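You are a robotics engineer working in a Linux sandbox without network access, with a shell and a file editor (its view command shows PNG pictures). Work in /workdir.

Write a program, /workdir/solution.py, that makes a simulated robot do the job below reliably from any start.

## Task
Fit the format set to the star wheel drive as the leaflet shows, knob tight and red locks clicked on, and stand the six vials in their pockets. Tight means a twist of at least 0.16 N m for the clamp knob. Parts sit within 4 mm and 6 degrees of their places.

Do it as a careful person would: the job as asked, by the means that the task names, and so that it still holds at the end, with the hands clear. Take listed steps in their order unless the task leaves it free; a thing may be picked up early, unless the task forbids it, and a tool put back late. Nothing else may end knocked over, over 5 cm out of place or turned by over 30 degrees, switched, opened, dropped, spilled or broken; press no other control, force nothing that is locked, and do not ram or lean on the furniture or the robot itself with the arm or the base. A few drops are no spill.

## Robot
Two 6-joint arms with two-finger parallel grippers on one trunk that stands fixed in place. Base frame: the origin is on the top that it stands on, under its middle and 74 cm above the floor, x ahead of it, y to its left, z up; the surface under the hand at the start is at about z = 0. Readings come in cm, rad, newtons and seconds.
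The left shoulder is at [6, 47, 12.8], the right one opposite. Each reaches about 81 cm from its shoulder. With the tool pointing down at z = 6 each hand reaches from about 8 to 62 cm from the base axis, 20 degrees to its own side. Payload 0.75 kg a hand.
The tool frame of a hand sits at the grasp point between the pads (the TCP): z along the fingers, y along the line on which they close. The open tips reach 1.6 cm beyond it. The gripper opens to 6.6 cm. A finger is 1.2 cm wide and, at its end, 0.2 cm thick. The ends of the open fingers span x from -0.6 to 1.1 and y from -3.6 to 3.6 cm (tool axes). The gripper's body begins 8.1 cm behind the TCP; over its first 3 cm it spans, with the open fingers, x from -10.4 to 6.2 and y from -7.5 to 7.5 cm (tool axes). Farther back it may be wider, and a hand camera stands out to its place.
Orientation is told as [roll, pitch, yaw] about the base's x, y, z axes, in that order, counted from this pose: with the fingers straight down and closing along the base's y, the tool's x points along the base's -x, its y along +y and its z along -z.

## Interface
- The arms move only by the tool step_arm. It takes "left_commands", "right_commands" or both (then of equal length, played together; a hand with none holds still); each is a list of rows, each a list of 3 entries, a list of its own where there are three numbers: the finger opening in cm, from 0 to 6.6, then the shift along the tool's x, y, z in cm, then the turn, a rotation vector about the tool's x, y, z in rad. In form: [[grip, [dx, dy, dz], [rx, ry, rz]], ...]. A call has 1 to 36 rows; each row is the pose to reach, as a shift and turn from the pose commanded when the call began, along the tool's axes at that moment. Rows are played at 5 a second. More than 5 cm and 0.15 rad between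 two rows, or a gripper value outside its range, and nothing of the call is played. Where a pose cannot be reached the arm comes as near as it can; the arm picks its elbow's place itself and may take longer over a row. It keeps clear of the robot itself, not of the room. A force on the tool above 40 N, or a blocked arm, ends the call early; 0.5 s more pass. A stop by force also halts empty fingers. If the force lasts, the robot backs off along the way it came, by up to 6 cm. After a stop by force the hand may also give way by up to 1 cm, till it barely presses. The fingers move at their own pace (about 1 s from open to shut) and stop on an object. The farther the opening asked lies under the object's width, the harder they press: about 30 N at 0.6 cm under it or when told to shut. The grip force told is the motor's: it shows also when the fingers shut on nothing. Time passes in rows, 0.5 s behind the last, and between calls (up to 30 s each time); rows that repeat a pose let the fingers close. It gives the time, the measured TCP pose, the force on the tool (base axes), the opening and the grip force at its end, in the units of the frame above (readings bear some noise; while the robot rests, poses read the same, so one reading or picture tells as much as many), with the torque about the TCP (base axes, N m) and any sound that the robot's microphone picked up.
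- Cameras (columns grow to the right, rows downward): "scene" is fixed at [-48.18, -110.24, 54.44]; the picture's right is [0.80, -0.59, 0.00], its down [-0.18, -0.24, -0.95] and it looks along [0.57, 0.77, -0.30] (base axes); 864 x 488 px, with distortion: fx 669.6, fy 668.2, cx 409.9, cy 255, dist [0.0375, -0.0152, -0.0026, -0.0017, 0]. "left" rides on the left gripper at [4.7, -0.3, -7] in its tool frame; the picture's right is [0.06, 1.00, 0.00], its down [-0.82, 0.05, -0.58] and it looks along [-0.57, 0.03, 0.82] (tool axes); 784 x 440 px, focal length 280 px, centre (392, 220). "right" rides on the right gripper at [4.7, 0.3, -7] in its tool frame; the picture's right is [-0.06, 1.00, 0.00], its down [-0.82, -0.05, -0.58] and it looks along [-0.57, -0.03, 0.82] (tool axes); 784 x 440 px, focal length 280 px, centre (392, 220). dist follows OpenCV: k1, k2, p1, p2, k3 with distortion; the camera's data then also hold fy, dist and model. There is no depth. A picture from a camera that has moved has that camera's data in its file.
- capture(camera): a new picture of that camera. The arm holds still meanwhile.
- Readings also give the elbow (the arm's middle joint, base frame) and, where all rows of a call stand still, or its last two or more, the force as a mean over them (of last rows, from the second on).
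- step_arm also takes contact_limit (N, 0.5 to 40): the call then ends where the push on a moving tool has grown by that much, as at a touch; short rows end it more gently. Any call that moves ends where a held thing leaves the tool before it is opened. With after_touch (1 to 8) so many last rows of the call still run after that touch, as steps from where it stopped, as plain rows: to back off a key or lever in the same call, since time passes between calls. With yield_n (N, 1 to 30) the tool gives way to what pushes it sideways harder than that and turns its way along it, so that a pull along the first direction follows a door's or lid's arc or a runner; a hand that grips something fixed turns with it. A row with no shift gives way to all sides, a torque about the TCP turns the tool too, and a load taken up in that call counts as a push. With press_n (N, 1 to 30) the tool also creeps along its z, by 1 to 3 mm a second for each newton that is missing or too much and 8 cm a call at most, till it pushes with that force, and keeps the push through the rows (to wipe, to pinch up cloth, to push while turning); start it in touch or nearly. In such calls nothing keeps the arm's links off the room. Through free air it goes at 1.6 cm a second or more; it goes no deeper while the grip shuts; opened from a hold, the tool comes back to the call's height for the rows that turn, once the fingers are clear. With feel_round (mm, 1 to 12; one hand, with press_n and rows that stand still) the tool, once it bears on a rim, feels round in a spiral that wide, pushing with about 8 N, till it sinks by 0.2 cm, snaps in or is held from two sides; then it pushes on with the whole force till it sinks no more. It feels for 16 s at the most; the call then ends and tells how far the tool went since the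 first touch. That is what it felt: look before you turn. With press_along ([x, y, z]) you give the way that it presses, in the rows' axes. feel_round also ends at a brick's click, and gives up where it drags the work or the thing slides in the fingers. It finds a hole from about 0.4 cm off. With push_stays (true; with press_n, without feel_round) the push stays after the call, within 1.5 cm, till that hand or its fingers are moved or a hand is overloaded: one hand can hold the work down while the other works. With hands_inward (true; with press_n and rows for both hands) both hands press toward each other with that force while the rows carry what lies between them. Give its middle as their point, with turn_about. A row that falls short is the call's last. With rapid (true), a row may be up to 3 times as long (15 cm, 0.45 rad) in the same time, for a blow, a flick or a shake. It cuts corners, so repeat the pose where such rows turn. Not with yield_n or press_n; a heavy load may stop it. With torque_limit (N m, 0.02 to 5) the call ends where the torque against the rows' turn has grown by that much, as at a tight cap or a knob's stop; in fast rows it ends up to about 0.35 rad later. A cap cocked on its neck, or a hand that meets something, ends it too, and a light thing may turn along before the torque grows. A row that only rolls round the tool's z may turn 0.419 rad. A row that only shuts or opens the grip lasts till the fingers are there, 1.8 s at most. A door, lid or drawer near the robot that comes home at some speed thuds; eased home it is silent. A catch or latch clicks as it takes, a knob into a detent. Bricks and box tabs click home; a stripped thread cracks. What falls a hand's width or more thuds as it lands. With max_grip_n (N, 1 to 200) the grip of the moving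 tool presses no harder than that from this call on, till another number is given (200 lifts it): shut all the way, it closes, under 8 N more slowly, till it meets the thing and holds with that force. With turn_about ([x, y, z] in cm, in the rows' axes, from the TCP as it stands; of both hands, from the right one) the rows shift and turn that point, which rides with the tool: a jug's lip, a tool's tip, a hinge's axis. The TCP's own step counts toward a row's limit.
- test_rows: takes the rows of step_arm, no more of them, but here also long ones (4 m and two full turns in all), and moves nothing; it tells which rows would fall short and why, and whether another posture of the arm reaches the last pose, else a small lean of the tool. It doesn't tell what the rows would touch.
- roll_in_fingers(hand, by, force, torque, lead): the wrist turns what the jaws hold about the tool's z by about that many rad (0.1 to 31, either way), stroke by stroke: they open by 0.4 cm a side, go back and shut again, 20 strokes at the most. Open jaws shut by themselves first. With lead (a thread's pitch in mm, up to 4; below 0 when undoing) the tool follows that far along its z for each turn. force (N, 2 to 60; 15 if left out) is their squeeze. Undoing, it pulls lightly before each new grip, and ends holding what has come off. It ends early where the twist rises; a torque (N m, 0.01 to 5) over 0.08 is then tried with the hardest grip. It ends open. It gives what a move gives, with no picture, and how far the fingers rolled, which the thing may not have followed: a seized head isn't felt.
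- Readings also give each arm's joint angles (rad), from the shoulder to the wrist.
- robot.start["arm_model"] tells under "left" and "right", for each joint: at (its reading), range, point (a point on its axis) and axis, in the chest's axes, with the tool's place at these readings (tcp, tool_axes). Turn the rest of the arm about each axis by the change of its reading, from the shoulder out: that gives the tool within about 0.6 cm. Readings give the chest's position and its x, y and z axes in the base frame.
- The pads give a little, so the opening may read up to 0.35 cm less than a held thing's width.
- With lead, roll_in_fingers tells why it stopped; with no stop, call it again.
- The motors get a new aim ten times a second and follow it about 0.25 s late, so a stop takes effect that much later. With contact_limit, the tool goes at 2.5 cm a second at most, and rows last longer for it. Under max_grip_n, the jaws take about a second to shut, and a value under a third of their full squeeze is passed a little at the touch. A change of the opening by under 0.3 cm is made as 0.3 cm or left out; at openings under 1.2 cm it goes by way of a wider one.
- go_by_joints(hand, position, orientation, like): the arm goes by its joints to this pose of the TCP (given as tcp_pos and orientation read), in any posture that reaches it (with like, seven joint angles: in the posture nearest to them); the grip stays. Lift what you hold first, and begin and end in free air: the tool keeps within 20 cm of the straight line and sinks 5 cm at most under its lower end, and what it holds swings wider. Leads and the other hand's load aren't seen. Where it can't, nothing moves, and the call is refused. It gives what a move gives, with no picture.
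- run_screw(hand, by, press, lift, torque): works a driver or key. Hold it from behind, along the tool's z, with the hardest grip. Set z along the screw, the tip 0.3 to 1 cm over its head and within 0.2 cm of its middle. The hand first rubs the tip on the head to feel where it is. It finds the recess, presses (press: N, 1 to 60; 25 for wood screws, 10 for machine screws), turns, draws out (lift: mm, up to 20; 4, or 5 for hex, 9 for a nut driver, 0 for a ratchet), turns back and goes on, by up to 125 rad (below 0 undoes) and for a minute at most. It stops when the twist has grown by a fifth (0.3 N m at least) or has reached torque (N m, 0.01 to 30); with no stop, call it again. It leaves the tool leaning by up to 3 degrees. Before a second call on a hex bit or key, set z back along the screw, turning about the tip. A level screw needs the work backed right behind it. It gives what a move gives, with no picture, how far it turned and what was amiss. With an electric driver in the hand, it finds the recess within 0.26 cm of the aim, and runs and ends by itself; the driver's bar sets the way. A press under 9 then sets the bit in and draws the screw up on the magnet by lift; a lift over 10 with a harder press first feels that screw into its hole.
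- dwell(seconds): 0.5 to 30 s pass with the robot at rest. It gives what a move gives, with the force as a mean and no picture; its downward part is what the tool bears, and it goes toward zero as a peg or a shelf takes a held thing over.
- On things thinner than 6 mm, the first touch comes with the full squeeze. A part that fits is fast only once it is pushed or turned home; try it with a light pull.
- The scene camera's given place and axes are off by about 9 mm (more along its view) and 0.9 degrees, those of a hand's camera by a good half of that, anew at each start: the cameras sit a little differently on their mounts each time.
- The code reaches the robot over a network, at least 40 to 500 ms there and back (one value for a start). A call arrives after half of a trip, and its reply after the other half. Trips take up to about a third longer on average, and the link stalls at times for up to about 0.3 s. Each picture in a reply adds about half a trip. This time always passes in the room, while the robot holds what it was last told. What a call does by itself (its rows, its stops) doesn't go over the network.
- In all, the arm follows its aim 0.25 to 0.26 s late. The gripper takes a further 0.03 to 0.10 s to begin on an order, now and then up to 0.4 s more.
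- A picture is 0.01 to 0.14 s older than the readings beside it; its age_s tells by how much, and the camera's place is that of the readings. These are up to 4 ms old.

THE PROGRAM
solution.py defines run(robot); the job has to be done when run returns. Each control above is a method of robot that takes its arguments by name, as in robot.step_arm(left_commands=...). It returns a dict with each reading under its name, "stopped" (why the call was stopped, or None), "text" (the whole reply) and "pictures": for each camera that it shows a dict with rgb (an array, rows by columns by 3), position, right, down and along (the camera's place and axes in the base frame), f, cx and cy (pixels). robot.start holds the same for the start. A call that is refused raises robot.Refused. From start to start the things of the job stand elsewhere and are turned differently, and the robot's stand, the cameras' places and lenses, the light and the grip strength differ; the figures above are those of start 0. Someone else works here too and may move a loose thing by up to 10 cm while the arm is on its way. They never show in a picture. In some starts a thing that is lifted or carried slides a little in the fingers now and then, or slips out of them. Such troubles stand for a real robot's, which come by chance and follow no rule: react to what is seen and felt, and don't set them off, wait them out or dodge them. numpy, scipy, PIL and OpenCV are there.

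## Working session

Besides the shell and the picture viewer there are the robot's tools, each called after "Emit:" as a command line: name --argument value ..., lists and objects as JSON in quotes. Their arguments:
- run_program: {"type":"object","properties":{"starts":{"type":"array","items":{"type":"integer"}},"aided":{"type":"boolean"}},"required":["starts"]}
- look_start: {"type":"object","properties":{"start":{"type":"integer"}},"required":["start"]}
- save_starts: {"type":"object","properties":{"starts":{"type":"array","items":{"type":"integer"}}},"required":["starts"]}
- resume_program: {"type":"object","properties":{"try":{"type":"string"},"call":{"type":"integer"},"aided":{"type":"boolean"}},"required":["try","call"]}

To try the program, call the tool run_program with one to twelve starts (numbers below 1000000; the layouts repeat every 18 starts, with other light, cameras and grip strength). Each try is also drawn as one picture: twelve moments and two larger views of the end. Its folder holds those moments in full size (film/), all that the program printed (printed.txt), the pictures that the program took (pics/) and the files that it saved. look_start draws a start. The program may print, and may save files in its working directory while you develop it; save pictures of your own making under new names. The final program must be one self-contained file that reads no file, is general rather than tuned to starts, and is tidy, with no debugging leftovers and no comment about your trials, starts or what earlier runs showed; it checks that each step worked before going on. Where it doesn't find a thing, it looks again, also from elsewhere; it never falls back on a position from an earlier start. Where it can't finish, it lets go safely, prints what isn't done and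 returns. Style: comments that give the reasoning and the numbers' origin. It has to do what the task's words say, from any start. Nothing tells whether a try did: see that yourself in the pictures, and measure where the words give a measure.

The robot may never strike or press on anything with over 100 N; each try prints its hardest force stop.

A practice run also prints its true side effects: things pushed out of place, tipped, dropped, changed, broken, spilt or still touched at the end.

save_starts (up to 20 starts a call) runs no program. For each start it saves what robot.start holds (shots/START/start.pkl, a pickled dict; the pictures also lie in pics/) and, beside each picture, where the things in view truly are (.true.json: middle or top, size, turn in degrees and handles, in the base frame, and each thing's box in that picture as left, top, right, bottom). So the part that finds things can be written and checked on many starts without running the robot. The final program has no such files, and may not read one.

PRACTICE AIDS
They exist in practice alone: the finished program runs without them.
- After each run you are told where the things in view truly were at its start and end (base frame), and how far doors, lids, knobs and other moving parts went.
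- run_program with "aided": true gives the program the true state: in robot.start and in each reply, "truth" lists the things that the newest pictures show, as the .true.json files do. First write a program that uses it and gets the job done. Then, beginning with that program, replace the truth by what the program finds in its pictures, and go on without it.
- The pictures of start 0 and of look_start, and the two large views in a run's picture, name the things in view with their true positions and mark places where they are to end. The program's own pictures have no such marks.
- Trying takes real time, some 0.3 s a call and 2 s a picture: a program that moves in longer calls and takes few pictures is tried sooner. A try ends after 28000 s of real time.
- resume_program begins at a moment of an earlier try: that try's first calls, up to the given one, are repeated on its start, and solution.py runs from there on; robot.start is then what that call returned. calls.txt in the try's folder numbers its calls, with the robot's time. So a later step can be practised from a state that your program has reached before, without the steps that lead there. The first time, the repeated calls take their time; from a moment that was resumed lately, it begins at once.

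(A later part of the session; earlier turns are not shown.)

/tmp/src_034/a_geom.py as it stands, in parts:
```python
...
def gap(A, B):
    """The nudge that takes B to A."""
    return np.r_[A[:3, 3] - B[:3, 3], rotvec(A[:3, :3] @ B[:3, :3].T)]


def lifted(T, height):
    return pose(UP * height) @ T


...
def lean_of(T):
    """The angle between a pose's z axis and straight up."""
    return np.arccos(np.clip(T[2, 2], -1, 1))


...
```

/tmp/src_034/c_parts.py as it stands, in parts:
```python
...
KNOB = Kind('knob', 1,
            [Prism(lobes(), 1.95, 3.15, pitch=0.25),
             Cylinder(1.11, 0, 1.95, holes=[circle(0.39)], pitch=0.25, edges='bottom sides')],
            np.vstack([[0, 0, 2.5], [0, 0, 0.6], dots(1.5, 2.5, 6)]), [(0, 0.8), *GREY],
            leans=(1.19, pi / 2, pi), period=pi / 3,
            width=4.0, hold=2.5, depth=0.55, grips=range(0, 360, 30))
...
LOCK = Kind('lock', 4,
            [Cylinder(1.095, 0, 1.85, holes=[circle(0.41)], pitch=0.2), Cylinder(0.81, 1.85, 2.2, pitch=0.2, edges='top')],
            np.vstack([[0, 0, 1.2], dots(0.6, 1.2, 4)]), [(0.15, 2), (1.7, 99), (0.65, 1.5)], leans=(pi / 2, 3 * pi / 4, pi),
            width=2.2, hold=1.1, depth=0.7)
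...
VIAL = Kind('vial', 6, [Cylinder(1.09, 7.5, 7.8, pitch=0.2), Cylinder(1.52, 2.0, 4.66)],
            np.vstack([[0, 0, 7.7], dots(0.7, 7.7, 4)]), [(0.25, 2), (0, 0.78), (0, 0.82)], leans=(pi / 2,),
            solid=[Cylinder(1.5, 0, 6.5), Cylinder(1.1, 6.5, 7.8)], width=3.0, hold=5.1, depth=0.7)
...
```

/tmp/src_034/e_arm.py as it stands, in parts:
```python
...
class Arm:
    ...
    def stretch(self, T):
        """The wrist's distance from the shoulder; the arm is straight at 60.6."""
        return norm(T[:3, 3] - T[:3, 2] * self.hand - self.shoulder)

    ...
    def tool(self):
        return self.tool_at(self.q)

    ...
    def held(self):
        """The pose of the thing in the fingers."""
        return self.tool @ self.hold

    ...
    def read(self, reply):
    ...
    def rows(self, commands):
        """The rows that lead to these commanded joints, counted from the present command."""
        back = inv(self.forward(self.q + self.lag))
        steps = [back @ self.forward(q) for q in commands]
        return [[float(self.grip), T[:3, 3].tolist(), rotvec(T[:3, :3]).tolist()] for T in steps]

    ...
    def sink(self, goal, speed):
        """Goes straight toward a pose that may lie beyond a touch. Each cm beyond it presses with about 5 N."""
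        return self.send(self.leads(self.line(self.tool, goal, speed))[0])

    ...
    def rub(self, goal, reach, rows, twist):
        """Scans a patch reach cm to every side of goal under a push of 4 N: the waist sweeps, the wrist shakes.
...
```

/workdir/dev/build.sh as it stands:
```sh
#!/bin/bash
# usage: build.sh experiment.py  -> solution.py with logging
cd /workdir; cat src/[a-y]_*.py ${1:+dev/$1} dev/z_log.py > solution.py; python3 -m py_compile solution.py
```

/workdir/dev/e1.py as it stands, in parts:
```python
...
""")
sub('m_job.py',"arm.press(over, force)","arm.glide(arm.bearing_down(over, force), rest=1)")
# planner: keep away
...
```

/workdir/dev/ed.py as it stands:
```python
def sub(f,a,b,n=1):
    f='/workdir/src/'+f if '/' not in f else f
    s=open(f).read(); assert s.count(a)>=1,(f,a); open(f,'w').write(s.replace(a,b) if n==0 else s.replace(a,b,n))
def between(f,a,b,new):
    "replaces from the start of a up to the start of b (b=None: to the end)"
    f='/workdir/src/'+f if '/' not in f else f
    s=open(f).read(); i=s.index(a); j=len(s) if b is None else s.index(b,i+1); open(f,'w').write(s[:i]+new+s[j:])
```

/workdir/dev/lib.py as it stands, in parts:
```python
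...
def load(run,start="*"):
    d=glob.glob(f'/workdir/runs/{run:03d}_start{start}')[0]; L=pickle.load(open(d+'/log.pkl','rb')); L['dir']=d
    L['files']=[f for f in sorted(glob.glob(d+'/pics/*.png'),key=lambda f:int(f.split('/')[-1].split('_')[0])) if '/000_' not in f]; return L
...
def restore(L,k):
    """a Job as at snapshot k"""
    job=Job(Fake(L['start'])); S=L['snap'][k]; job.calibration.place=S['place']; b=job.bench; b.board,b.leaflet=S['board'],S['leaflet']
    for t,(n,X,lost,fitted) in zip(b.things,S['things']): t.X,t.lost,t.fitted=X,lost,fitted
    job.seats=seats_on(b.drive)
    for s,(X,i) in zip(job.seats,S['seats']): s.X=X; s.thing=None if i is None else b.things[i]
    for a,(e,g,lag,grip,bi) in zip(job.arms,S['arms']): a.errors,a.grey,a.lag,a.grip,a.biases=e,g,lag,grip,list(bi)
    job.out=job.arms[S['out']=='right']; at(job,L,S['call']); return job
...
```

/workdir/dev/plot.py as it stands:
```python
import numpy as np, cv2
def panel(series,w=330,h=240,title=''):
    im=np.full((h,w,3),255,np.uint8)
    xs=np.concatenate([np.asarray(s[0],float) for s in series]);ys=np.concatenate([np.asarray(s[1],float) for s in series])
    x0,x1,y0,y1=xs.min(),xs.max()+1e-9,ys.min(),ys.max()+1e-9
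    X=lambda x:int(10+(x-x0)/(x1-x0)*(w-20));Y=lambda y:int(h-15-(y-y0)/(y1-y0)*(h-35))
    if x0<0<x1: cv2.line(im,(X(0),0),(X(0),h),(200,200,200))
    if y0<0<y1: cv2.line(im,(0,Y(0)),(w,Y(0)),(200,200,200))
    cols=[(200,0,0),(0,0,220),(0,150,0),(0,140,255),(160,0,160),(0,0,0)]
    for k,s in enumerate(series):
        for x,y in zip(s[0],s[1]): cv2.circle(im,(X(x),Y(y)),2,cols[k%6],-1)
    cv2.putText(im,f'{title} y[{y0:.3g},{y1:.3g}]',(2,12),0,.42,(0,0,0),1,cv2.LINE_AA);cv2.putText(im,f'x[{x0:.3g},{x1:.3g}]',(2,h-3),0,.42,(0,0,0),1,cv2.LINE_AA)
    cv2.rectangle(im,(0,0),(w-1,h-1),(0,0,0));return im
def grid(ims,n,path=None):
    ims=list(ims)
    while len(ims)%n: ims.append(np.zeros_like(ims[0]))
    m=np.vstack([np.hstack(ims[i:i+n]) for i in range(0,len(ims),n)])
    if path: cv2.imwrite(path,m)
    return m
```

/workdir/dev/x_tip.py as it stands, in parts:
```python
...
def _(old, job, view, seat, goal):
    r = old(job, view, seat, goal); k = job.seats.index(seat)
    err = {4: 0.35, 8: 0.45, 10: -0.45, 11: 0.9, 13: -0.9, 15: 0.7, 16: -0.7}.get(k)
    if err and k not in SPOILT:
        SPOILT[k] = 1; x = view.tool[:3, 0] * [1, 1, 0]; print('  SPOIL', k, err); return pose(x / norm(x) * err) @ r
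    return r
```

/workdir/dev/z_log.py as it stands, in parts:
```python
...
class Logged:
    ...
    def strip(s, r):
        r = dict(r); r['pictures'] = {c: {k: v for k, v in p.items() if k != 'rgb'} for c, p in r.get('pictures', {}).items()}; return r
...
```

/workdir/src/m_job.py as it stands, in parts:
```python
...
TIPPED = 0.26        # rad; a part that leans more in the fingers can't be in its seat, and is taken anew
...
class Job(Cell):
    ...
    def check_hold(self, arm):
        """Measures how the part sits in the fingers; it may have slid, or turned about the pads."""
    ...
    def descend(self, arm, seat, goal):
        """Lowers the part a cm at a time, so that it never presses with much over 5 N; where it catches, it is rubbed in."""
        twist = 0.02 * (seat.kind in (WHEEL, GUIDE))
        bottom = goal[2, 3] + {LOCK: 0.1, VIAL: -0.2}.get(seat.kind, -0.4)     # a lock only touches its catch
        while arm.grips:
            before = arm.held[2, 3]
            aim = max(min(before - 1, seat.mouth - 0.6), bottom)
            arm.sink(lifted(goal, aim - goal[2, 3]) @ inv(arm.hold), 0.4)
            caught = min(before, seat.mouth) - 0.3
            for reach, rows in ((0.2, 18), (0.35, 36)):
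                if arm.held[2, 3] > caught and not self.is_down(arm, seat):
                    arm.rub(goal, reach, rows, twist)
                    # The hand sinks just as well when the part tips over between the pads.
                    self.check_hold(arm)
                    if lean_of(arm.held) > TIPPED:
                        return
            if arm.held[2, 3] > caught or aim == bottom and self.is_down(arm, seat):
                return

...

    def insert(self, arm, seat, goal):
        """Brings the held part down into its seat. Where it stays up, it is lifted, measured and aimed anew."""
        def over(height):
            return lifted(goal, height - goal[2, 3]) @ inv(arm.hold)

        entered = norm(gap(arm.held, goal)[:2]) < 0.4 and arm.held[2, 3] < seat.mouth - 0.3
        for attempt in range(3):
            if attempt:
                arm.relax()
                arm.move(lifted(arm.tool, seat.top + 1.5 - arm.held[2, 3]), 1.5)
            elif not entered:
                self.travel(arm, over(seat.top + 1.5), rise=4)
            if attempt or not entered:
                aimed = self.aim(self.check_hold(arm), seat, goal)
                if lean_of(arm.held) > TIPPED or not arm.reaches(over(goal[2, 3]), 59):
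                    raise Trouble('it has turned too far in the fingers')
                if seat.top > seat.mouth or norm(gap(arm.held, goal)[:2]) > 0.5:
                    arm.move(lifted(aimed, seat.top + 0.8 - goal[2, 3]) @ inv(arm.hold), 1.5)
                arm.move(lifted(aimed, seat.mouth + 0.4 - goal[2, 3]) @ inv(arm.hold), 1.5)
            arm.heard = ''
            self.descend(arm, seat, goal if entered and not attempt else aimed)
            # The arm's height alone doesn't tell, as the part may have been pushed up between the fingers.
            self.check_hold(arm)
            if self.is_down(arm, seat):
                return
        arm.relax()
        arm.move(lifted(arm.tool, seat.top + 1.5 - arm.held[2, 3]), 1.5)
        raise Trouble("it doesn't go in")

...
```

```bash
cd /workdir && grep -B7 -A7 "force on" /tmp/o_310.txt | cut -c1-200; echo; grep -B7 -A7 "force on" /tmp/o_311.txt | cut -c1-200; echo; grep -h -A6 "SPOIL \(8\|10\)" /tmp/o_301.txt | cut -c1-200
```

```text
   [call 280 step_arm stopped: stopped in row 18 (right hand): the torque grew by the amount asked; the commanded pose is now the measured one ]
== lock call 384 t739
 take c384 p82 lock r tilt 20 cost 7 at [50.7 -21.5 0.0] to [31.6 2.9 4.2] seen [-0.5 0.7 0.0 0.2 -0.1 -0.0] down [-0.1 -0.9 -0.2] open 1.97
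  hold p83 q0.69 0.69 [-0.7 -0.3 -0.2 -0.2 0.2 0.2] open 1.97 z 6.86
  SPOIL 8 0.45
  hold p84 q0.72 0.73 [-0.1 -0.1 0.1 0.2 -0.1 -0.1] open 1.97 z 5.51
  hold p85 q0.73 0.73 [-0.1 0.0 -0.0 0.1 -1.1 -0.0] open 1.94 z 4.22
   [call 404 step_arm stopped: stopped in row 3 (right hand): the force on the tool passed its limit at 40 N (the readings are from after the stop); the commanded pose is now the measured one ]
  descend from [1.1 -0.8 13.6 -0.1 -0.2 -0.2] 5.49[1.7 2.5] R5.51[-2.7 -0.4] R4.21[-4.8 -7.4] 4.24 end [-4.9 -7.2 0.4 -1.6 0.6 -0.2]
  hold p86 q0.70 0.70 [-0.0 0.0 0.0 0.0 0.1 -0.0] open 1.94 z 4.24
   [call 413 step_arm stopped: stopped in row 3 (right hand): the force on the tool passed its limit at 40 N (the readings are from after the stop); the commanded pose is now the measured one ]
  hold p87 q0.73 0.73 [-0.5 -0.0 -0.1 0.1 -2.4 -0.0] open 1.94 z 7.29
  descend from [0.9 -0.4 15.0 -0.1 -0.1 -0.3] 4.70[0.7 0.3] 4.35 end [0.5 0.7 1.5 0.1 -0.0 0.3]
  hold p88 q0.69 0.69 [-0.0 -0.0 0.0 0.1 -0.1 0.0] open 1.94 z 4.35
  click True 17 pushes 'snap' z 4.23
== lock call 451 t839
 take c451 p96 lock r tilt 0 cost 5 at [6.7 -18.1 0.0] to [43.1 -12.0 4.2] seen [0.6 -0.1 0.0 0.0 -0.0 -0.0] down [0.5 0.4 -0.4] open 2.03
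  hold p97 q0.64 0.64 [-0.5 -0.2 -0.1 0.0 -0.3 0.1] open 2.03 z 6.62


  SPOIL 8 0.45
  hold p87 q0.67 0.69 [0.3 -0.0 -1.3 0.1 -0.7 -0.1] open 2.08 z 5.67
  hold p88 q0.33 0.77 [-4.8 0.1 -0.1 -0.0 -19.6 -0.4] open 2.08 z 5.00
  descend from [-1.5 0.2 13.4 0.1 0.2 -0.4] 5.53[-0.2 -2.7] R5.54[0.9 -2.2] R5.00[-0.1 0.5] end [3.3 -2.9 8.0 -13.5 -13.6 0.2]
  hold p89 q0.81 0.81 [-0.2 -0.2 -0.1 0.3 -0.5 0.3] open 2.08 z 5.01
  hold p90 q0.83 0.84 [-0.1 -0.0 0.2 0.1 0.0 0.0] open 2.08 z 7.04
lock: it has turned too far in the fingers
--
  SPOIL 10 -0.45
  hold p105 q0.54 0.71 [2.4 -0.1 -0.7 0.5 17.4 -0.3] open 1.96 z 4.64
  descend from [-1.2 1.0 13.8 -0.0 0.4 0.2] 5.28[1.3 1.5] R4.57[-2.1 -0.2] end [-4.5 -0.2 4.4 -0.7 17.7 0.7]
  hold p106 q0.73 0.73 [-0.1 0.0 0.1 -0.0 0.0 -0.0] open 1.96 z 4.63
  hold p107 q0.77 0.77 [0.0 -0.1 -0.1 0.2 -0.0 -0.3] open 1.96 z 6.62
lock: it has turned too far in the fingers
  hold p108 q0.77 0.77 [-0.1 0.1 0.2 -0.3 0.0 0.2] open 1.96 z 3.50
```

```bash
cd /workdir/dev && cat > s5.py <<'E'
from lib import *
for st,a,b in ((307,402,418),(310,398,414),(311,350,357)):
    L=load(36,st); print(st)
    for i in range(a,b):
        n,k,r=L['calls'][i-1]
        if n!='step_arm': print(i,n); continue
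        h='left' if 'left_commands' in k else 'right'; rows=k[h+'_commands']
        print(i,h,len(rows),np.round(rows[-1][1],2),np.round(rows[-1][2],2),'->',r[h+'_tcp_pos'],r[h+'_ft_force'],bool(r['stopped']),r.get('heard') or '')
E
python3 s5.py
```

```text
307
402 left 4 [0.14 0.32 2.86] [ 0.    0.04 -0.  ] -> [31.94, 3.52, 7.67] [2.8, -6.0, 19.8] False 
403 left 18 [ 0.27  0.11 -0.06] [-0.01  0.02  0.  ] -> [31.86, 3.66, 7.64] [0.0, -0.8, 12.9] False 
404 capture
405 left 36 [0.12 0.06 0.02] [-0.    0.02 -0.  ] -> [31.15, 4.02, 6.23] [-5.4, 4.7, 1.7] False 
406 capture
407 left 5 [-1.18 -0.26  0.16] [-0.    0.25  0.  ] -> [31.38, 3.64, 6.03] [13.0, -20.1, 6.7] True 
408 capture
409 left 5 [-0.28  0.16  0.79] [-0.01 -0.01 -0.  ] -> [31.37, 3.65, 6.03] [9.9, -16.9, 11.7] False 
410 left 4 [-0.3   0.17  0.86] [-0.01  0.01 -0.  ] -> [31.37, 3.65, 6.02] [5.7, -8.6, 17.1] False 
411 left 4 [-0.2   0.16  0.33] [-0. -0. -0.] -> [31.37, 3.65, 6.02] [-3.5, 0.6, 16.0] False 
412 left 4 [-0.19  0.07  0.29] [-0. -0. -0.] -> [31.36, 3.64, 6.01] [-5.7, 5.7, 19.3] False 
413 left 4 [-0.15  0.07  0.38] [-0.  0. -0.] -> [31.37, 3.64, 6.01] [-8.5, 10.2, 22.4] False 
414 left 4 [-0.09  0.09  0.49] [-0.01  0.01 -0.  ] -> [31.37, 3.64, 6.0] [-5.4, 4.5, 28.6] False 
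415 left 4 [-0.03  0.11  0.61] [-0.01  0.01 -0.  ] -> [31.37, 3.64, 5.99] [1.8, -9.3, 36.6] False 
416 left 4 [-0.09  0.09  0.49] [-0.01  0.    0.  ] -> [31.38, 3.63, 5.93] [-5.1, -0.8, 36.1] False 
417 left 4 [-0.14  0.07  0.46] [-0.  0. -0.] -> [31.38, 3.63, 5.91] [-1.3, 3.2, 1.5] True 
310
398 right 2 [ 0.02  0.42 -1.08] [-0.01 -0.04  0.  ] -> [31.34, 3.97, 7.96] [8.8, 18.1, -1.4] False 
399 right 4 [ 1.48 -0.03  2.72] [0.   0.04 0.  ] -> [31.38, 4.25, 7.92] [3.2, 6.7, 15.7] False 
400 right 18 [ 0.65 -0.02  0.03] [0.   0.04 0.  ] -> [30.99, 4.01, 7.92] [1.2, 1.2, 12.1] False 
401 capture
402 right 36 [ 0.07 -0.1  -0.02] [-0.    0.01  0.  ] -> [30.83, 3.37, 6.59] [-0.8, -3.8, 4.6] False 
403 capture
404 right 3 [-1.28  0.26 -0.17] [-0.01 -0.04 -0.01] -> [30.79, 3.42, 6.59] [0.3, 0.5, 1.9] True 
405 capture
406 right 5 [ 1.02 -0.12  0.82] [-0.01  0.    0.01] -> [30.76, 3.35, 6.61] [6.1, 12.5, 9.4] False 
407 right 4 [ 1.   -0.15  1.05] [0.   0.03 0.  ] -> [30.75, 3.31, 6.61] [5.6, 9.5, 12.4] False 
408 right 4 [0.64 0.04 0.48] [0.   0.02 0.  ] -> [30.57, 3.13, 6.6] [8.0, 13.2, 16.5] False 
409 right 4 [ 0.49 -0.03  0.44] [ 0.    0.02 -0.  ] -> [30.54, 3.1, 6.58] [4.3, 5.4, 17.0] False 
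410 right 4 [ 0.48 -0.05  0.46] [0.   0.02 0.  ] -> [30.53, 3.08, 6.58] [11.5, 18.3, 24.5] False 
411 right 4 [ 0.47 -0.05  0.44] [0.   0.02 0.01] -> [30.49, 3.02, 6.53] [11.0, 18.4, 26.6] False 
412 right 4 [ 0.48 -0.06  0.48] [0.   0.02 0.01] -> [30.47, 3.01, 6.52] [10.2, 14.8, 30.5] False 
413 right 4 [ 0.47 -0.06  0.45] [0.   0.02 0.  ] -> [30.52, 2.95, 6.57] [0.9, 0.9, 2.2] True 
311
350 left 5 [-1.12  0.22  0.6 ] [-0.01 -0.04  0.01] -> [34.22, 4.18, 6.01] [3.5, -6.5, 16.9] False 
351 left 4 [-0.88  0.13  0.42] [-0.01 -0.02  0.01] -> [34.22, 4.18, 6.0] [1.7, -9.2, 20.3] False 
352 left 4 [-0.56  0.18  0.42] [-0.01 -0.02  0.  ] -> [34.21, 4.18, 5.99] [-0.7, -9.4, 22.0] False 
353 left 4 [-0.55  0.22  0.42] [-0.01 -0.02  0.  ] -> [34.2, 4.18, 5.93] [1.1, -13.7, 25.4] False 
354 left 4 [-0.54  0.27  0.47] [-0.02 -0.02  0.  ] -> [34.23, 4.2, 5.84] [3.8, -21.5, 29.0] False 
355 left 4 [-0.54  0.22  0.5 ] [-0.01 -0.02  0.  ] -> [34.21, 4.2, 5.83] [3.4, -2.1, 1.4] True 
356 left 2 [ 0.15 -0.09 -0.48] [0.01 0.   0.  ] -> [34.21, 4.2, 5.83] [0.7, 0.2, -2.1] False 
```

```bash
cd /workdir/dev && cat > s6.py <<'E'
import glob,re,collections,numpy as np
S=collections.defaultdict(list)
vec=lambda s:[[float(x) for x in m.split()] for m in re.findall(r'\[(.*?)\]',s)]
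for d in sorted(glob.glob('/workdir/runs/0[23]*_start*/out.txt')):
    if not 24<=int(d.split('/')[-2][:3])<=33: continue
    for l in open(d):
        if l.startswith(' take'): kind=l.split()[3]; aim=np.zeros(2)
        if l.startswith('  aim'): aim=np.array(vec(l)[0][:2])
        if l.startswith('  descend'):
            V=vec(l); off=max(np.hypot(*(np.array(v[:2])+aim)) for v in V); lean=max(np.hypot(*v[3:5]) for v in V if len(v)==6)
            S[kind].append((off,lean))
            if off>5 or lean>4: print(d.split('/')[-2],kind,l.strip()[:200])
for k,a in S.items(): a=np.array(a); print(k,len(a),np.percentile(a,[50,95,100],axis=0).T.round(1).tolist())
E
python3 s6.py
```

```text
024_start39 vial descend from [3.1 -0.3 41.8 -0.1 -0.1 -0.5] 4.97[1.8 0.3] R4.94[0.6 -2.1] R3.70[1.7 -5.8] 2.29 1.37 1.33 end [2.4 1.0 1.3 0.3 -0.3 0.0]
024_start44 vial descend from [-0.7 0.0 42.7 0.0 0.1 -0.1] 4.80[1.3 1.4] R3.82[-2.6 -4.3] 2.83 2.60 R1.64[-2.5 -3.4] 1.21 end [2.0 0.5 0.1 0.1 -0.2 -0.2]
024_start48 star descend from [-0.8 -2.5 53.4 -0.2 -0.4 0.0] 6.13[-0.8 -3.7] R4.85[-3.3 5.9] 3.78 2.63 1.95 1.95 end [-1.2 2.8 -0.5 0.5 0.1 -0.2]
024_start48 vial descend from [3.5 0.5 42.4 -0.0 -0.3 -0.3] 4.99[2.5 3.1] R3.50[-7.2 -4.9] 2.54 1.38 1.12 end [0.5 1.6 -0.8 0.2 0.1 -0.1]
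025_start56 vial descend from [1.7 0.2 42.4 0.1 -0.2 0.0] 4.78[-0.1 0.0] R4.37[-3.6 -4.0] 3.85 3.45 2.84 2.29 1.81 1.37 end [-0.8 -0.7 1.7 0.5 -0.1 0.1]
025_start56 vial descend from [-1.7 1.7 41.5 0.1 -0.1 0.1] 3.75[-0.9 -0.9] 2.74 2.55 R1.11[-11.7 3.2] 1.11 end [-4.1 1.6 -0.9 0.2 -0.1 0.6]
032_start149 vial descend from [-0.4 -0.4 41.9 0.1 -0.3 -0.2] 4.83[1.9 0.5] R4.68[-4.7 -0.6] 4.75 R4.65[-4.6 -1.3] R3.51[-9.4 -6.4] 2.57 1.79 1.22 end [-2.4 -1.1 0.2 -0.0 0.2 -0.0]
033_start158 vial descend from [0.4 -0.2 39.0 -0.5 -0.1 -0.3] 4.05[1.1 0.9] 3.32 2.78 2.63 R1.25[-1.5 -4.4] 1.28 end [0.6 2.6 0.8 0.4 -0.1 -0.0]
033_start167 vial descend from [1.4 1.0 42.5 -0.1 -0.1 -0.7] 4.82[1.6 1.1] R3.74[-5.3 -3.9] 2.67 2.54 R1.48[-6.2 -4.5] 1.17 end [-0.8 -0.4 -0.3 -0.1 0.2 0.1]
033_start176 vial descend from [-1.1 -0.2 42.0 -0.1 0.3 0.1] 4.79[0.9 0.4] R4.40[-2.3 -2.2] 4.10 R2.81[-3.5 -5.4] 1.44 1.28 end [0.0 0.2 0.8 0.2 -0.1 0.2]
033_start176 vial descend from [-0.1 1.3 42.3 0.2 -0.1 -0.2] 4.89[-0.4 1.0] R4.43[-0.0 -4.2] 3.59 3.02 2.47 1.81 1.32 end [0.5 -0.8 1.2 0.0 -0.1 -0.0]
033_start194 lock descend from [-1.6 -0.6 14.3 0.0 0.2 -0.0] 5.63[-0.3 2.1] R5.58[-2.8 -2.6] R5.47[4.5 -8.8] end [4.5 -8.8 12.7 -2.0 -2.0 1.2]
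033_start248 vial descend from [-0.9 -0.1 39.0 -0.1 0.3 0.2] 4.45[2.1 0.4] 3.82 3.01 2.70 2.68 R1.59[-0.2 -4.9] 1.32 end [1.1 0.1 1.2 -0.1 -0.2 -0.2]
bronz 52 [[1.3, 2.7, 3.4], [0.5, 0.7, 0.8]]
star 100 [[1.4, 3.8, 6.8], [0.4, 0.6, 0.8]]
washe 48 [[1.4, 2.9, 3.8], [0.4, 0.7, 1.0]]
knob 48 [[1.2, 2.3, 3.9], [0.3, 0.7, 1.1]]
guide 95 [[1.2, 2.3, 3.7], [0.4, 0.6, 0.8]]
lock 188 [[1.3, 3.6, 8.8], [0.3, 0.6, 2.8]]
vial 265 [[2.2, 4.8, 11.8], [0.4, 0.7, 1.2]]
```

```bash
cd /workdir/dev && python3 - <<'E'
from ed import *
between('m_job.py',"        while arm.grips:\n            before","    def insert(self",'''        while arm.grips and not self.is_astray(arm, seat):
            before = arm.held[2, 3]
            aim = max(min(before - 1, seat.mouth - 0.6), bottom)
            arm.sink(lifted(goal, aim - goal[2, 3]) @ inv(arm.hold), 0.4)
            caught = min(before, seat.mouth) - 0.3
            for reach, rows in ((0.2, 18), (0.35, 36)):
                if arm.held[2, 3] > caught and not self.is_down(arm, seat) and not self.is_astray(arm, seat):
                    arm.rub(goal, reach, rows, twist)
                    # The hand sinks just as well when the part tips over between the pads.
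                    self.check_hold(arm)
            if arm.held[2, 3] > caught or aim == bottom and self.is_down(arm, seat):
                return

    @staticmethod
    def is_astray(arm, seat, lean=0.09):
        """Whether the part leans by more than the soft wrist accounts for, or has slid off beside its pin.

        A vial has no pin, and is so long that the hand may stand a cm off while its foot is in the pocket.
        """
        return lean_of(arm.held) > lean or seat.kind is not VIAL and norm(gap(arm.held, seat.X)[:2]) > 0.75

    def is_down(self, arm, seat):
        """Heights are good to 0.25 cm. A lock stops 0.5 cm short until it is pressed, and the knob enters by only 0.5."""
        return (arm.held[2, 3] < seat.X[2, 3] + {LOCK: 0.9, KNOB: 0.3}.get(seat.kind, 0.5)
                and not self.is_astray(arm, seat, TIPPED))

''')
sub('/workdir/dev/x_tip.py',"{4: 0.35, 8: 0.45, 10: -0.45, 11: 0.9, 13: -0.9, 15: 0.7, 16: -0.7}","{0: 0.4, 1: 0.4, 3: -0.4, 5: 0.4, 7: -0.4, 8: 0.45, 9: 0.35, 10: -0.45, 12: -0.7, 14: 0.7, 16: -0.7}")
E
sed -n '/def descend/,/def click/p' ../src/m_job.py; bash build.sh x_tip.py && echo built
```

```text
    def descend(self, arm, seat, goal):
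        """Lowers the part a cm at a time, so that it never presses with much over 5 N; where it catches, it is rubbed in."""
        twist = 0.02 * (seat.kind in (WHEEL, GUIDE))
        bottom = goal[2, 3] + {LOCK: 0.1, VIAL: -0.2}.get(seat.kind, -0.4)     # a lock only touches its catch
        while arm.grips and not self.is_astray(arm, seat):
            before = arm.held[2, 3]
            aim = max(min(before - 1, seat.mouth - 0.6), bottom)
            arm.sink(lifted(goal, aim - goal[2, 3]) @ inv(arm.hold), 0.4)
            caught = min(before, seat.mouth) - 0.3
            for reach, rows in ((0.2, 18), (0.35, 36)):
                if arm.held[2, 3] > caught and not self.is_down(arm, seat) and not self.is_astray(arm, seat):
                    arm.rub(goal, reach, rows, twist)
                    # The hand sinks just as well when the part tips over between the pads.
                    self.check_hold(arm)
            if arm.held[2, 3] > caught or aim == bottom and self.is_down(arm, seat):
                return

    @staticmethod
    def is_astray(arm, seat, lean=0.09):
        """Whether the part leans by more than the soft wrist accounts for, or has slid off beside its pin.

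        A vial has no pin, and is so long that the hand may stand a cm off while its foot is in the pocket.
        """
        return lean_of(arm.held) > lean or seat.kind is not VIAL and norm(gap(arm.held, seat.X)[:2]) > 0.75

    def is_down(self, arm, seat):
        """Heights are good to 0.25 cm. A lock stops 0.5 cm short until it is pressed, and the knob enters by only 0.5."""
        return (arm.held[2, 3] < seat.X[2, 3] + {LOCK: 0.9, KNOB: 0.3}.get(seat.kind, 0.5)
                and not self.is_astray(arm, seat, TIPPED))

    def insert(self, arm, seat, goal):
        """Brings the held part down into its seat. Where it stays up, it is lifted, measured and aimed anew."""
        def over(height):
            return lifted(goal, height - goal[2, 3]) @ inv(arm.hold)

        entered = norm(gap(arm.held, goal)[:2]) < 0.4 and arm.held[2, 3] < seat.mouth - 0.3
        for attempt in range(3):
            if attempt:
                arm.relax()
                arm.move(lifted(arm.tool, seat.top + 1.5 - arm.held[2, 3]), 1.5)
            elif not entered:
                self.travel(arm, over(seat.top + 1.5), rise=4)
            if attempt or not entered:
                aimed = self.aim(self.check_hold(arm), seat, goal)
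                if lean_of(arm.held) > TIPPED or not arm.reaches(over(goal[2, 3]), 59):
                    raise Trouble('it has turned too far in the fingers')
                if seat.top > seat.mouth or norm(gap(arm.held, goal)[:2]) > 0.5:
                    arm.move(lifted(aimed, seat.top + 0.8 - goal[2, 3]) @ inv(arm.hold), 1.5)
                arm.move(lifted(aimed, seat.mouth + 0.4 - goal[2, 3]) @ inv(arm.hold), 1.5)
            arm.heard = ''
            self.descend(arm, seat, goal if entered and not attempt else aimed)
            # The arm's height alone doesn't tell, as the part may have been pushed up between the fingers.
            self.check_hold(arm)
            if self.is_down(arm, seat):
                return
        arm.relax()
        arm.move(lifted(arm.tool, seat.top + 1.5 - arm.held[2, 3]), 1.5)
        raise Trouble("it doesn't go in")

    def click(self, arm, seat, goal):
built
```

Emit:
run_program --starts '[307,310,311,312]' --aided true

```text
start 307: the program ran to its end; ended at 1338 s after 731 calls; force stops 0; side effects: none; picture: runs/037_start307/film.png
truly, at the start (base frame, cm): bronze thrust ring middle [63.6, 28.9, 0.4], turned 94.0 degrees; thick steel washer middle [47.1, 44.5, 0.4], turned 158.0 degrees; star wheel middle [26.9, 17.6, 1.1], turned -158.0 degrees; star wheel middle [47.2, 18.5, 1.1], turned -110.0 degrees; curved guide middle [27.1, -19.7, 0.7], turned -90.0 degrees; curved guide middle [39.5, -34.4, 0.7], turned -86.0 degrees; test vial middle [65.2, -30.4, 3.9], turned -154.0 degrees; test vial middle [59.3, -38.3, 3.9], turned 85.0 degrees; test vial middle [37.3, -45.3, 3.9], turned -163.0 degrees; test vial middle [21.8, -38.2, 3.9], turned 14.0 degrees; test vial middle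 [50.6, -18.4, 3.9], turned 26.0 degrees; test vial middle [55.0, -30.4, 3.9], turned -153.0 degrees; clamp knob middle [38.8, 41.3, 1.6], turned -146.0 degrees; quick lock middle [51.2, 0.0, 1.1], turned -66.0 degrees; quick lock middle [17.0, -5.6, 1.1], turned -142.0 degrees; quick lock middle [32.0, -26.8, 1.1], turned 33.0 degrees
truly, at the end (base frame, cm): thick steel washer middle [38.0, -4.0, 6.8], turned 140.0 degrees; star wheel middle [38.0, -4.0, 5.3], turned -93.0 degrees; star wheel middle [38.0, -4.0, 3.1], turned -91.0 degrees; curved guide middle [38.1, 3.6, 3.5], turned 90.0 degrees; curved guide middle [38.1, -11.6, 3.5], turned -90.0 degrees; test vial middle [33.2, -8.4, 5.1], turned 172.0 degrees; test vial middle [42.4, -8.8, 5.1], turned -175.0 degrees; test vial middle [33.6, 0.8, 5.1], turned -40.0 degrees; test vial middle [38.3, 2.5, 5.1], turned 28.0 degrees; test vial middle [42.9, 0.5, 5.1], turned 38.0 degrees; test vial middle [37.7, -10.4, 5.1], turned -81.0 degrees; clamp knob middle [38.0, -4.0, 8.9], turned -173.0 degrees; quick lock middle [43.8, -11.4, 5.3], turned -112.0 degrees; quick lock middle [43.8, 3.4, 5.3], turned -95.0 degrees; quick lock middle [32.2, -11.4, 5.3], turned 20.0 degrees; quick lock middle [32.2, 3.4, 5.3], turned -113.0 degrees
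real 1791 s; cpu 267 calls 731 pics 160

start 310: the program ran to its end; ended at 1319 s after 745 calls; force stops 0; side effects: none; picture: runs/037_start310/film.png
truly, at the start (base frame, cm): bronze thrust ring middle [51.0, 38.7, 1.6], turned 169.0 degrees; thick steel washer middle [29.3, 32.0, 0.4], turned -9.0 degrees; star wheel middle [19.0, 18.9, 1.1], turned -10.0 degrees; star wheel middle [44.0, 19.3, 1.1], turned -118.0 degrees; curved guide middle [41.4, -38.9, 0.7], turned -174.0 degrees; curved guide middle [32.5, -20.8, 0.7], turned 89.0 degrees; test vial middle [59.2, -37.3, 3.9], turned -2.0 degrees; test vial middle [54.0, -42.2, 3.9], turned -7.0 degrees; test vial middle [49.7, -33.2, 3.9], turned -94.0 degrees; test vial middle [19.8, -16.3, 3.9], turned -118.0 degrees; test vial middle [36.1, -52.3, 3.9], turned 129.0 degrees; test vial middle [27.6, -32.7, 3.9], turned -98.0 degrees; clamp knob middle [30.2, 39.8, 1.6], turned -76.0 degrees; quick lock middle [51.4, -20.6, 1.1], turned -33.0 degrees; quick lock middle [51.8, -6.7, 1.1], turned -65.0 degrees; quick lock middle [12.3, -20.9, 1.1], turned -148.0 degrees
truly, at the end (base frame, cm): thick steel washer middle [38.0, -3.9, 6.8], turned -125.0 degrees; star wheel middle [38.0, -4.0, 5.3], turned -89.0 degrees; star wheel middle [38.0, -4.0, 3.1], turned -89.0 degrees; curved guide middle [38.0, -11.6, 3.5], turned -89.0 degrees; curved guide middle [38.0, 3.6, 3.5], turned 90.0 degrees; test vial middle [42.5, 0.8, 5.1], turned -8.0 degrees; test vial middle [38.2, -10.4, 5.1], turned 49.0 degrees; test vial middle [42.8, -8.4, 5.1], turned -6.0 degrees; test vial middle [37.8, 2.6, 5.1], turned -85.0 degrees; test vial middle [33.4, -8.5, 5.1], turned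 110.0 degrees; test vial middle [33.2, 0.5, 5.1], turned -30.0 degrees; clamp knob middle [38.0, -4.0, 8.9], turned -114.0 degrees; quick lock middle [32.2, 3.4, 5.3], turned 24.0 degrees; quick lock middle [43.8, 3.4, 5.3], turned -70.0 degrees; quick lock middle [43.8, -11.4, 5.3], turned 156.0 degrees; quick lock middle [32.2, -11.4, 5.3], turned -68.0 degrees
real 1826 s; cpu 271 calls 745 pics 168

start 311: the program ran to its end; ended at 1483 s after 745 calls; force stops 0; side effects: none; picture: runs/037_start311/film.png
truly, at the start (base frame, cm): bronze thrust ring middle [25.5, -8.1, 1.6], turned 44.0 degrees; thick steel washer middle [54.8, 23.8, 0.4], turned -57.0 degrees; star wheel middle [18.0, 18.2, 1.1], turned 175.0 degrees; star wheel middle [37.2, 18.5, 1.1], turned -110.0 degrees; curved guide middle [31.9, -22.9, 0.7], turned -94.0 degrees; curved guide middle [18.8, -48.0, 0.7], turned 176.0 degrees; test vial middle [49.1, -37.8, 3.9], turned 24.0 degrees; test vial middle [33.1, -35.4, 3.9], turned -48.0 degrees; test vial middle [17.5, -24.6, 3.9], turned -75.0 degrees; test vial middle [49.4, -30.8, 3.9], turned -70.0 degrees; test vial middle [43.4, -52.7, 3.9], turned -94.0 degrees; clamp knob middle [32.5, 34.4, 2.8], turned 95.0 degrees; quick lock middle [9.8, 2.9, 1.1], turned -115.0 degrees; quick lock middle [0.2, -14.7, 1.1], turned 178.0 degrees; quick lock middle [9.7, -32.4, 1.1], turned 108.0 degrees; leaflet middle [54.4, -4.0, 13.3], turned -90.0 degrees
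truly, at the end (base frame, cm): star wheel middle [28.0, -4.0, 5.3], turned 178.0 degrees; star wheel middle [28.0, -4.0, 3.1], turned -91.0 degrees; curved guide middle [28.0, 3.7, 3.5], turned 90.0 degrees; curved guide middle [28.0, -11.6, 3.5], turned -89.0 degrees; test vial middle [23.6, 0.8, 5.1], turned 56.0 degrees; test vial middle [23.5, -8.4, 5.1], turned -116.0 degrees; test vial middle [28.3, 2.5, 5.1], turned -70.0 degrees; test vial middle [32.3, -8.7, 5.1], turned 22.0 degrees; clamp knob middle [28.0, -4.0, 8.9], turned -175.0 degrees; quick lock middle [33.8, 3.4, 5.3], turned -105.0 degrees; quick lock middle [33.8, -11.4, 5.3], turned -78.0 degrees; quick lock middle [22.2, -11.4, 5.3], turned -178.0 degrees; quick lock middle [22.2, 3.4, 5.3], turned 142.0 degrees; hub board middle [32.5, 32.5, 0.9], turned -90.0 degrees
real 1957 s; cpu 268 calls 745 pics 166

start 312: the program ran to its end; ended at 1484 s after 833 calls; force stops 3, the hardest at 40 N; side effects: none; picture: runs/037_start312/film.png
truly, at the start (base frame, cm): bronze thrust ring middle [60.2, 42.7, 0.4], turned 54.0 degrees; thick steel washer middle [34.9, -1.4, 1.6], turned -106.0 degrees; star wheel middle [16.4, 16.3, 1.1], turned 169.0 degrees; star wheel middle [47.2, 18.5, 1.1], turned -110.0 degrees; curved guide middle [38.0, -23.7, 0.7], turned -90.0 degrees; curved guide middle [37.6, -33.0, 0.7], turned -92.0 degrees; test vial middle [18.3, -30.4, 3.9], turned 1.0 degrees; test vial middle [38.5, -40.7, 3.9], turned -70.0 degrees; test vial middle [7.6, -17.9, 3.9], turned 152.0 degrees; test vial middle [32.2, -41.2, 3.9], turned 6.0 degrees; test vial middle [16.3, -35.8, 3.9], turned -173.0 degrees; test vial middle [50.7, -41.2,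 3.9], turned 37.0 degrees; clamp knob middle [27.9, 38.6, 1.6], turned -126.0 degrees; quick lock middle [24.4, -14.5, 1.1], turned -116.0 degrees; quick lock middle [15.6, -8.1, 1.1], turned -24.0 degrees; leaflet middle [61.7, -13.8, 13.3], turned -89.0 degrees
truly, at the end (base frame, cm): thick steel washer middle [38.0, -4.0, 6.8], turned -83.0 degrees; star wheel middle [38.0, -4.0, 3.1], turned 179.0 degrees; star wheel middle [38.0, -4.0, 5.3], turned -91.0 degrees; curved guide middle [38.1, 3.6, 3.5], turned 90.0 degrees; curved guide middle [38.0, -11.6, 3.5], turned -89.0 degrees; test vial middle [33.6, 0.8, 5.1], turned 80.0 degrees; test vial middle [42.4, -8.7, 5.1], turned 40.0 degrees; test vial middle [38.2, 2.4, 5.1], turned -147.0 degrees; test vial middle [37.8, -10.4, 5.1], turned 21.0 degrees; test vial middle [33.5, -8.5, 5.1], turned -27.0 degrees; test vial middle [42.9, 0.5, 5.1], turned 35.0 degrees; clamp knob middle [38.0, -4.0, 8.9], turned -173.0 degrees; quick lock middle [32.2, -11.4, 5.3], turned -111.0 degrees; quick lock middle [43.8, 3.4, 5.3], turned -25.0 degrees; quick lock middle [32.2, 3.4, 5.3], turned -4.0 degrees; quick lock middle [43.8, -11.4, 5.3], turned 69.0 degrees
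real 2000 s; cpu 271 calls 833 pics 185
```

```bash
cd /workdir && grep -h -E "^(vial|lock|knob|guide|washer|star|bronze)" runs/037_start*/out.txt | cut -c1-150 | sort | uniq -c; grep -B6 -A3 "force on" runs/037_start312/out.txt | cut -c1-220; for s in 307 312; do echo "### $s"; awk '/^== vial/{p=1} p' runs/037_start$s/out.txt | grep -E "^==|aim|true|seen p|SPOIL" | cut -c1-120 | tr '\n' ' ' | sed 's/==/\n==/g'; echo; done
```

```text
      1 bronze ring: it has turned too far in the fingers
      1 bronze ring: the right arm was held up (stopped in row 8 (right hand): the held thing left the tool; the commanded pose is now the measured one)
      1 guide: it is no longer under the hand
      1 guide: the right arm was held up (stopped in row 10 (right hand): the held thing left the tool; the commanded pose is now the measured one)
      4 lock: it has turned too far in the fingers
      1 star wheel: it has turned too far in the fingers
      1 star wheel: the left arm was held up (None)
      2 star wheel: there is no place to set it down
      2 washer: it has turned too far in the fingers
  hold p48 q0.34 0.70 [-5.6 -0.1 0.8 0.5 -10.6 1.0] open 4.14 z 5.31
  descend from [-0.3 0.2 46.8 0.0 -0.0 -0.2] 6.06[1.4 -2.1] R5.20[-1.0 1.1] end [2.8 -3.0 33.1 -7.2 -6.2 -0.4]
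  hold p49 q0.70 0.70 [-0.0 0.0 -0.0 0.0 -0.0 -0.0] open 4.14 z 5.31
  hold p50 q0.67 0.67 [0.3 0.0 -0.1 -0.1 1.0 0.0] open 4.14 z 9.56
  aim q0.76 n78 [-0.1 -0.0 0.1]
star wheel: the left arm was held up (None)
   [call 170 step_arm stopped: stopped in row 14 (left hand): the force on the tool passed its limit at 40 N (the readings are from after the stop); the commanded pose is now the measured one ]
   [call 171 step_arm stopped: stopped in row 2 (left hand): the arm was blocked; the commanded pose is now the measured one ]
star wheel: there is no place to set it down
   [call 172 step_arm stopped: stopped in row 7 (left hand): the force on the tool passed its limit at 40 N (the readings are from after the stop); the commanded pose is now the measured one ]
   [call 173 step_arm stopped: stopped in row 1 (left hand): the force on the tool passed its limit at 40 N (the readings are from after the stop); the commanded pose is now the measured one ]
star wheel: there is no place to set it down
  hold p51 q0.13 0.66 [-6.7 -0.6 -1.3 2.1 -26.5 -1.2] open 4.14 z 5.23
  near p53  q0.66 n176 [-0.0 -0.1 0.4 -0.1 -0.0 -0.0]
### 307

== vial call 527 t988   aim q0.72 n43 [0.8 0.1 -0.1]   true [0.5 0.9 0.9] 0 [0.5 0.9 0.9]   seen p122  q0.76 n93 [1.0 0.8 0.5 -0.4 0.3 0.0] 
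== vial call 552 t1023   aim q0.71 n117 [0.6 -0.1 -0.2]   SPOIL 12 -0.7   aim q0.68 n128 [0.9 -0.5 -0.3]   true [1.8 -1.1 0.7] 2 [0.2 0.7 0.6]   seen p133  q0.76 n96 [-0.2 0.5 0.7 0.3 -0.3 -0.1] 
== vial call 608 t1131   aim q0.67 n97 [0.6 0.4 -0.2]   true [-1.0 1.7 1.4] 1 [-0.7 1.0 1.9]   seen p138  q0.68 n92 [-0.2 -0.7 1.0 -0.4 -0.0 -0.3] 
== vial call 634 t1176   aim q0.82 n69 [-0.1 -0.5 -0.1]   SPOIL 14 0.7   aim q0.81 n61 [-1.4 -0.9 -1.6]   true [-0.3 -0.7 0.6] 0 [-0.3 -0.7 0.6]   seen p146  q0.76 n89 [-0.0 -1.5 0.7 0.2 -0.2 0.6] 
== vial call 669 t1231   aim q0.77 n76 [-1.8 0.3 -1.5]   true [-1.1 1.0 0.4] 0 [-1.1 1.0 0.4]   seen p151  q0.80 n94 [-0.7 0.5 0.0 -0.1 -0.1 0.1] 
== vial call 694 t1269   aim q0.71 n101 [-1.1 1.0 -1.0]   SPOIL 16 -0.7   aim q0.68 n101 [-1.1 1.4 -1.4]   true [-0.6 1.4 0.7] 0 [-0.6 1.4 0.7]   seen p160  q0.76 n97 [-2.1 1.3 0.5 0.5 -0.6 -0.1] 
### 312

== vial call 632 t1158   aim q0.72 n36 [0.4 0.4 -0.1]   true [1.5 2.3 0.9] 1 [-0.4 -0.1 1.1]   seen p149  q0.83 n90 [0.1 1.3 -0.2 -0.5 0.6 0.1] 
== vial call 664 t1210   aim q0.67 n126 [0.4 -0.6 -0.4]   SPOIL 12 -0.7   aim q0.72 n134 [1.0 -0.5 -1.1]   true [1.0 -0.8 0.5] 0 [1.0 -0.8 0.5]   seen p157  q0.80 n101 [0.6 -0.3 0.4 0.5 0.0 -0.2] 
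== vial call 701 t1273   aim q0.70 n95 [0.2 0.5 -0.2]   true [0.0 1.5 0.1] 0 [0.0 1.5 0.1]   seen p162  q0.60 n94 [1.4 -0.6 0.7 -1.5 -0.7 0.1] 
== vial call 726 t1313   aim q0.76 n52 [-0.7 -0.6 -0.8]   SPOIL 14 0.7   aim q0.72 n30 [-3.0 -2.3 -3.2]   true [-2.8 -1.8 0.2] 1 [0.6 0.0 1.1]   seen p171  q0.68 n94 [1.3 -0.2 0.2 -0.0 0.1 0.2] 
== vial call 765 t1376   aim q0.78 n69 [-1.4 0.5 -1.1]   true [-1.3 1.0 0.6] 1 [0.4 0.9 3.9]   seen p176  q0.85 n99 [0.2 0.6 -0.3 -0.1 0.1 -0.1] 
== vial call 792 t1414   aim q0.68 n89 [-1.1 1.3 -1.0]   SPOIL 16 -0.7   aim q0.70 n91 [-2.9 3.1 -3.7]   true [-2.9 3.1 1.1] 2 [-0.4 0.1 1.3]   seen p185  q0.80 n65 [-0.2 -0.4 1.7 -0.4 0.5 -0.3] 
```

```bash
cd /workdir && awk '/^== star/{p++} p==1' runs/037_start312/out.txt | head -30 | cut -c1-200; cd dev; cat > s5.py <<'E'
from lib import *
import sys
run,st,a,b=map(int,sys.argv[1:5])
L=load(run,st); job=restore(L,1)
for i in range(a,b):
    n,k,r=L['calls'][i-1]
    if n!='step_arm': print(i,n); continue
    h='left' if 'left_commands' in k else 'right'; rows=k[h+'_commands']; arm=job.arms[h=='right']; arm.read(r)
    print(i,h[0],len(rows),np.round(rows[-1][1],1),np.round(rows[-1][2],2),'->',arm.tool[:3,3].round(1),arm.q.round(2),'%.1f'%arm.stretch(arm.tool),r[h+'_ft_force'],bool(r['stopped']),r.get('heard') or '',r['text'][:150] if 'reach' in r['text'] or 'body' in r['text'] else '')
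E
python3 s5.py 37 312 160 180
```

```text
== star wheel call 145 t322
  near p46  q0.68 n193 [-0.0 -0.0 -0.1 0.1 0.0 -0.0]
 take c145 p46 star  l tilt 20 cost 4 at [48.1 17.5 0.1] to [38.4 -4.9 2.0] seen [-0.7 -0.4 0.5 -0.1 0.3 -0.1] down [-0.5 0.9 -1.3] open 4.14
  hold p47 q0.70 0.70 [0.1 -0.1 0.2 0.1 0.3 -0.2] open 4.14 z 10.76
  aim q0.74 n95 [0.1 0.1 0.0]
  SPOIL 1 0.4
  hold p48 q0.34 0.70 [-5.6 -0.1 0.8 0.5 -10.6 1.0] open 4.14 z 5.31
  descend from [-0.3 0.2 46.8 0.0 -0.0 -0.2] 6.06[1.4 -2.1] R5.20[-1.0 1.1] end [2.8 -3.0 33.1 -7.2 -6.2 -0.4]
  hold p49 q0.70 0.70 [-0.0 0.0 -0.0 0.0 -0.0 -0.0] open 4.14 z 5.31
  hold p50 q0.67 0.67 [0.3 0.0 -0.1 -0.1 1.0 0.0] open 4.14 z 9.56
  aim q0.76 n78 [-0.1 -0.0 0.1]
star wheel: the left arm was held up (None)
   [call 170 step_arm stopped: stopped in row 14 (left hand): the force on the tool passed its limit at 40 N (the readings are from after the stop); the commanded pose is now the measured one ]
   [call 171 step_arm stopped: stopped in row 2 (left hand): the arm was blocked; the commanded pose is now the measured one ]
star wheel: there is no place to set it down
   [call 172 step_arm stopped: stopped in row 7 (left hand): the force on the tool passed its limit at 40 N (the readings are from after the stop); the commanded pose is now the measured one ]
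   [call 173 step_arm stopped: stopped in row 1 (left hand): the force on the tool passed its limit at 40 N (the readings are from after the stop); the commanded pose is now the measured one ]
star wheel: there is no place to set it down
  hold p51 q0.13 0.66 [-6.7 -0.6 -1.3 2.1 -26.5 -1.2] open 4.14 z 5.23
  near p53  q0.66 n176 [-0.0 -0.1 0.4 -0.1 -0.0 -0.0]
 take c183 p53 star  r tilt 30 cost 5 at [17.1 15.8 0.0] to [38.4 -4.9 2.0] seen [0.5 -0.6 0.5 -0.4 0.0 -0.1] down [-0.4 -0.3 -1.1] open 4.11
  hold p54 q0.69 0.69 [-0.6 -0.0 0.1 -0.1 -0.0 -0.0] open 4.11 z 9.67
  aim q0.00 n0 [0.0 0.0 0.0]
  descend from [0.7 1.1 51.7 0.4 -0.1 -0.2] 5.78[-0.7 0.2] 4.92 4.03 3.12 2.23 2.12 end [-0.3 0.9 1.2 0.4 0.1 0.0]
  hold p55 q0.66 0.66 [0.2 0.1 -0.2 0.1 0.6 0.0] open 4.11 z 2.13
  seen p56  q0.75 n200 [-0.3 0.3 0.8 0.2 -0.0 -0.1]
160 l 4 [ 0.3 -0.1  1. ] [-0. -0. -0.] -> [38.1 -4.6  8.8] [-1.03  0.72  1.    0.13  1.15 -0.25] 55.9 [-0.4, -1.3, 3.1] False  
161 l 18 [ 0.9 -0.1  0.7] [-0.    0.04 -0.  ] -> [38.  -4.4  7.9] [-1.03  0.73  0.99  0.12  1.16 -0.25] 56.0 [-7.1, 10.4, 0.2] False  
162 capture
163 capture
164 l 2 [-1.1 -0.1 -1.7] [ 0.01 -0.04 -0.01] -> [38.  -4.4  8.2] [-1.03  0.73  0.98  0.12  1.18 -0.25] 56.1 [-1.8, 1.5, 1.3] False  
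165 l 5 [-1.7  0.2 -5.9] [ 0.01 -0.02 -0.01] -> [37.9 -4.4 12.2] [-1.03  0.73  0.85  0.11  1.32 -0.24] 57.5 [0.3, 0.6, -9.5] False  
166 capture
167 l 3 [0.3 0.2 2.3] [-0.02  0.17 -0.02] -> [38.2 -4.4 10.6] [-1.02  0.99  0.37  0.09  1.69 -0.22] 60.4 [6.5, -12.5, -1.6] False  
168 l 2 [-0.2 -0.3 -0.7] [ 0.01 -0.06  0.  ] -> [38.4 -4.9 12.7] [-1.02  0.88  0.54  0.09  1.56 -0.23] 59.8 [-7.8, 13.9, -6.2] False  
169 l 20 [10.9 21.7  5.8] [0.11 0.05 0.37] -> [38.3 -4.9 16.7] [-1.02  0.9   0.36  0.09  1.68 -0.23] 60.5 [-4.2, 7.2, -1.8] False  time_s: 358.4
left_tcp_pos: [38.84, -3.21, 16.34]
left_orientation: [0.044, -0.217, -0.782]
left_ft_force: [-4.2, 7.2, -1.8]
left_ft_torque: [-0.21, -
170 l 20 [18.6 16.1  8.6] [0.01 0.12 0.03] -> [40.8  1.4 16.6] [-0.92  0.9   0.34  0.07  1.88 -0.11] 60.5 [19.6, -26.4, 16.4] True  
171 l 17 [ 9.9 13.6 12.1] [ 0.06 -0.16  0.02] -> [39.3  3.3  9.4] [-0.92  1.03  0.35  0.08  2.   -0.11] 60.5 [-16.2, 21.3, -15.1] True  
172 l 19 [ 3.7 15.1  7.3] [ 0.08 -0.32  0.37] -> [38.8  4.2 14.3] [-0.92  0.94  0.35  0.08  2.05 -0.1 ] 60.5 [-2.6, 4.5, 0.6] True  
173 l 17 [ 8.2  8.8 12.5] [ 0.06 -0.28 -0.  ] -> [38.1  5.3  8.6] [-0.92  1.01  0.43  0.08  2.06 -0.07] 60.2 [-321.6, 430.0, -114.2] True  
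174 l 16 [7.4 9.2 5.8] [ 0.03 -0.13 -0.  ] -> [37.4  6.7  5.5] [-0.92  1.1   0.39  0.09  2.14 -0.04] 60.3 [12.2, -16.2, -3.8] False  time_s: 371.5
left_tcp_pos: [37.62, 8.14, 6.03]
left_orientation: [0.124, 0.483, -0.813]
left_ft_force: [12.2, -16.2, -3.8]
left_ft_torque: [0.21, 0.0
175 l 18 [ 0.9 14.4  3.8] [ 0.06 -0.58  0.31] -> [48.  17.7  7.6] [-0.56  0.48  1.43 -0.09  1.12  0.64] 49.6 [2.2, -1.9, 5.3] False  
176 capture
177 l 7 [-0.5  0.3  2.6] [-0.05  0.5  -0.  ] -> [48.  17.1  3.9] [-0.68  0.85  0.89  0.21  1.7   0.48] 57.1 [-19.0, 16.2, -2.3] False  
178 l 4 [-0.3  0.1  2. ] [ 0.01  0.   -0.  ] -> [48.1 17.1  2.7] [-0.67  0.87  0.91  0.21  1.67  0.47] 56.9 [13.7, -12.8, 13.2] False  
179 l 2 [ 0.1  0.1 -1.6] [-0.01 -0.02 -0.  ] -> [48.1 17.1  2.7] [-0.67  0.87  0.91  0.21  1.67  0.47] 56.9 [13.7, -11.7, 2.4] False  
```

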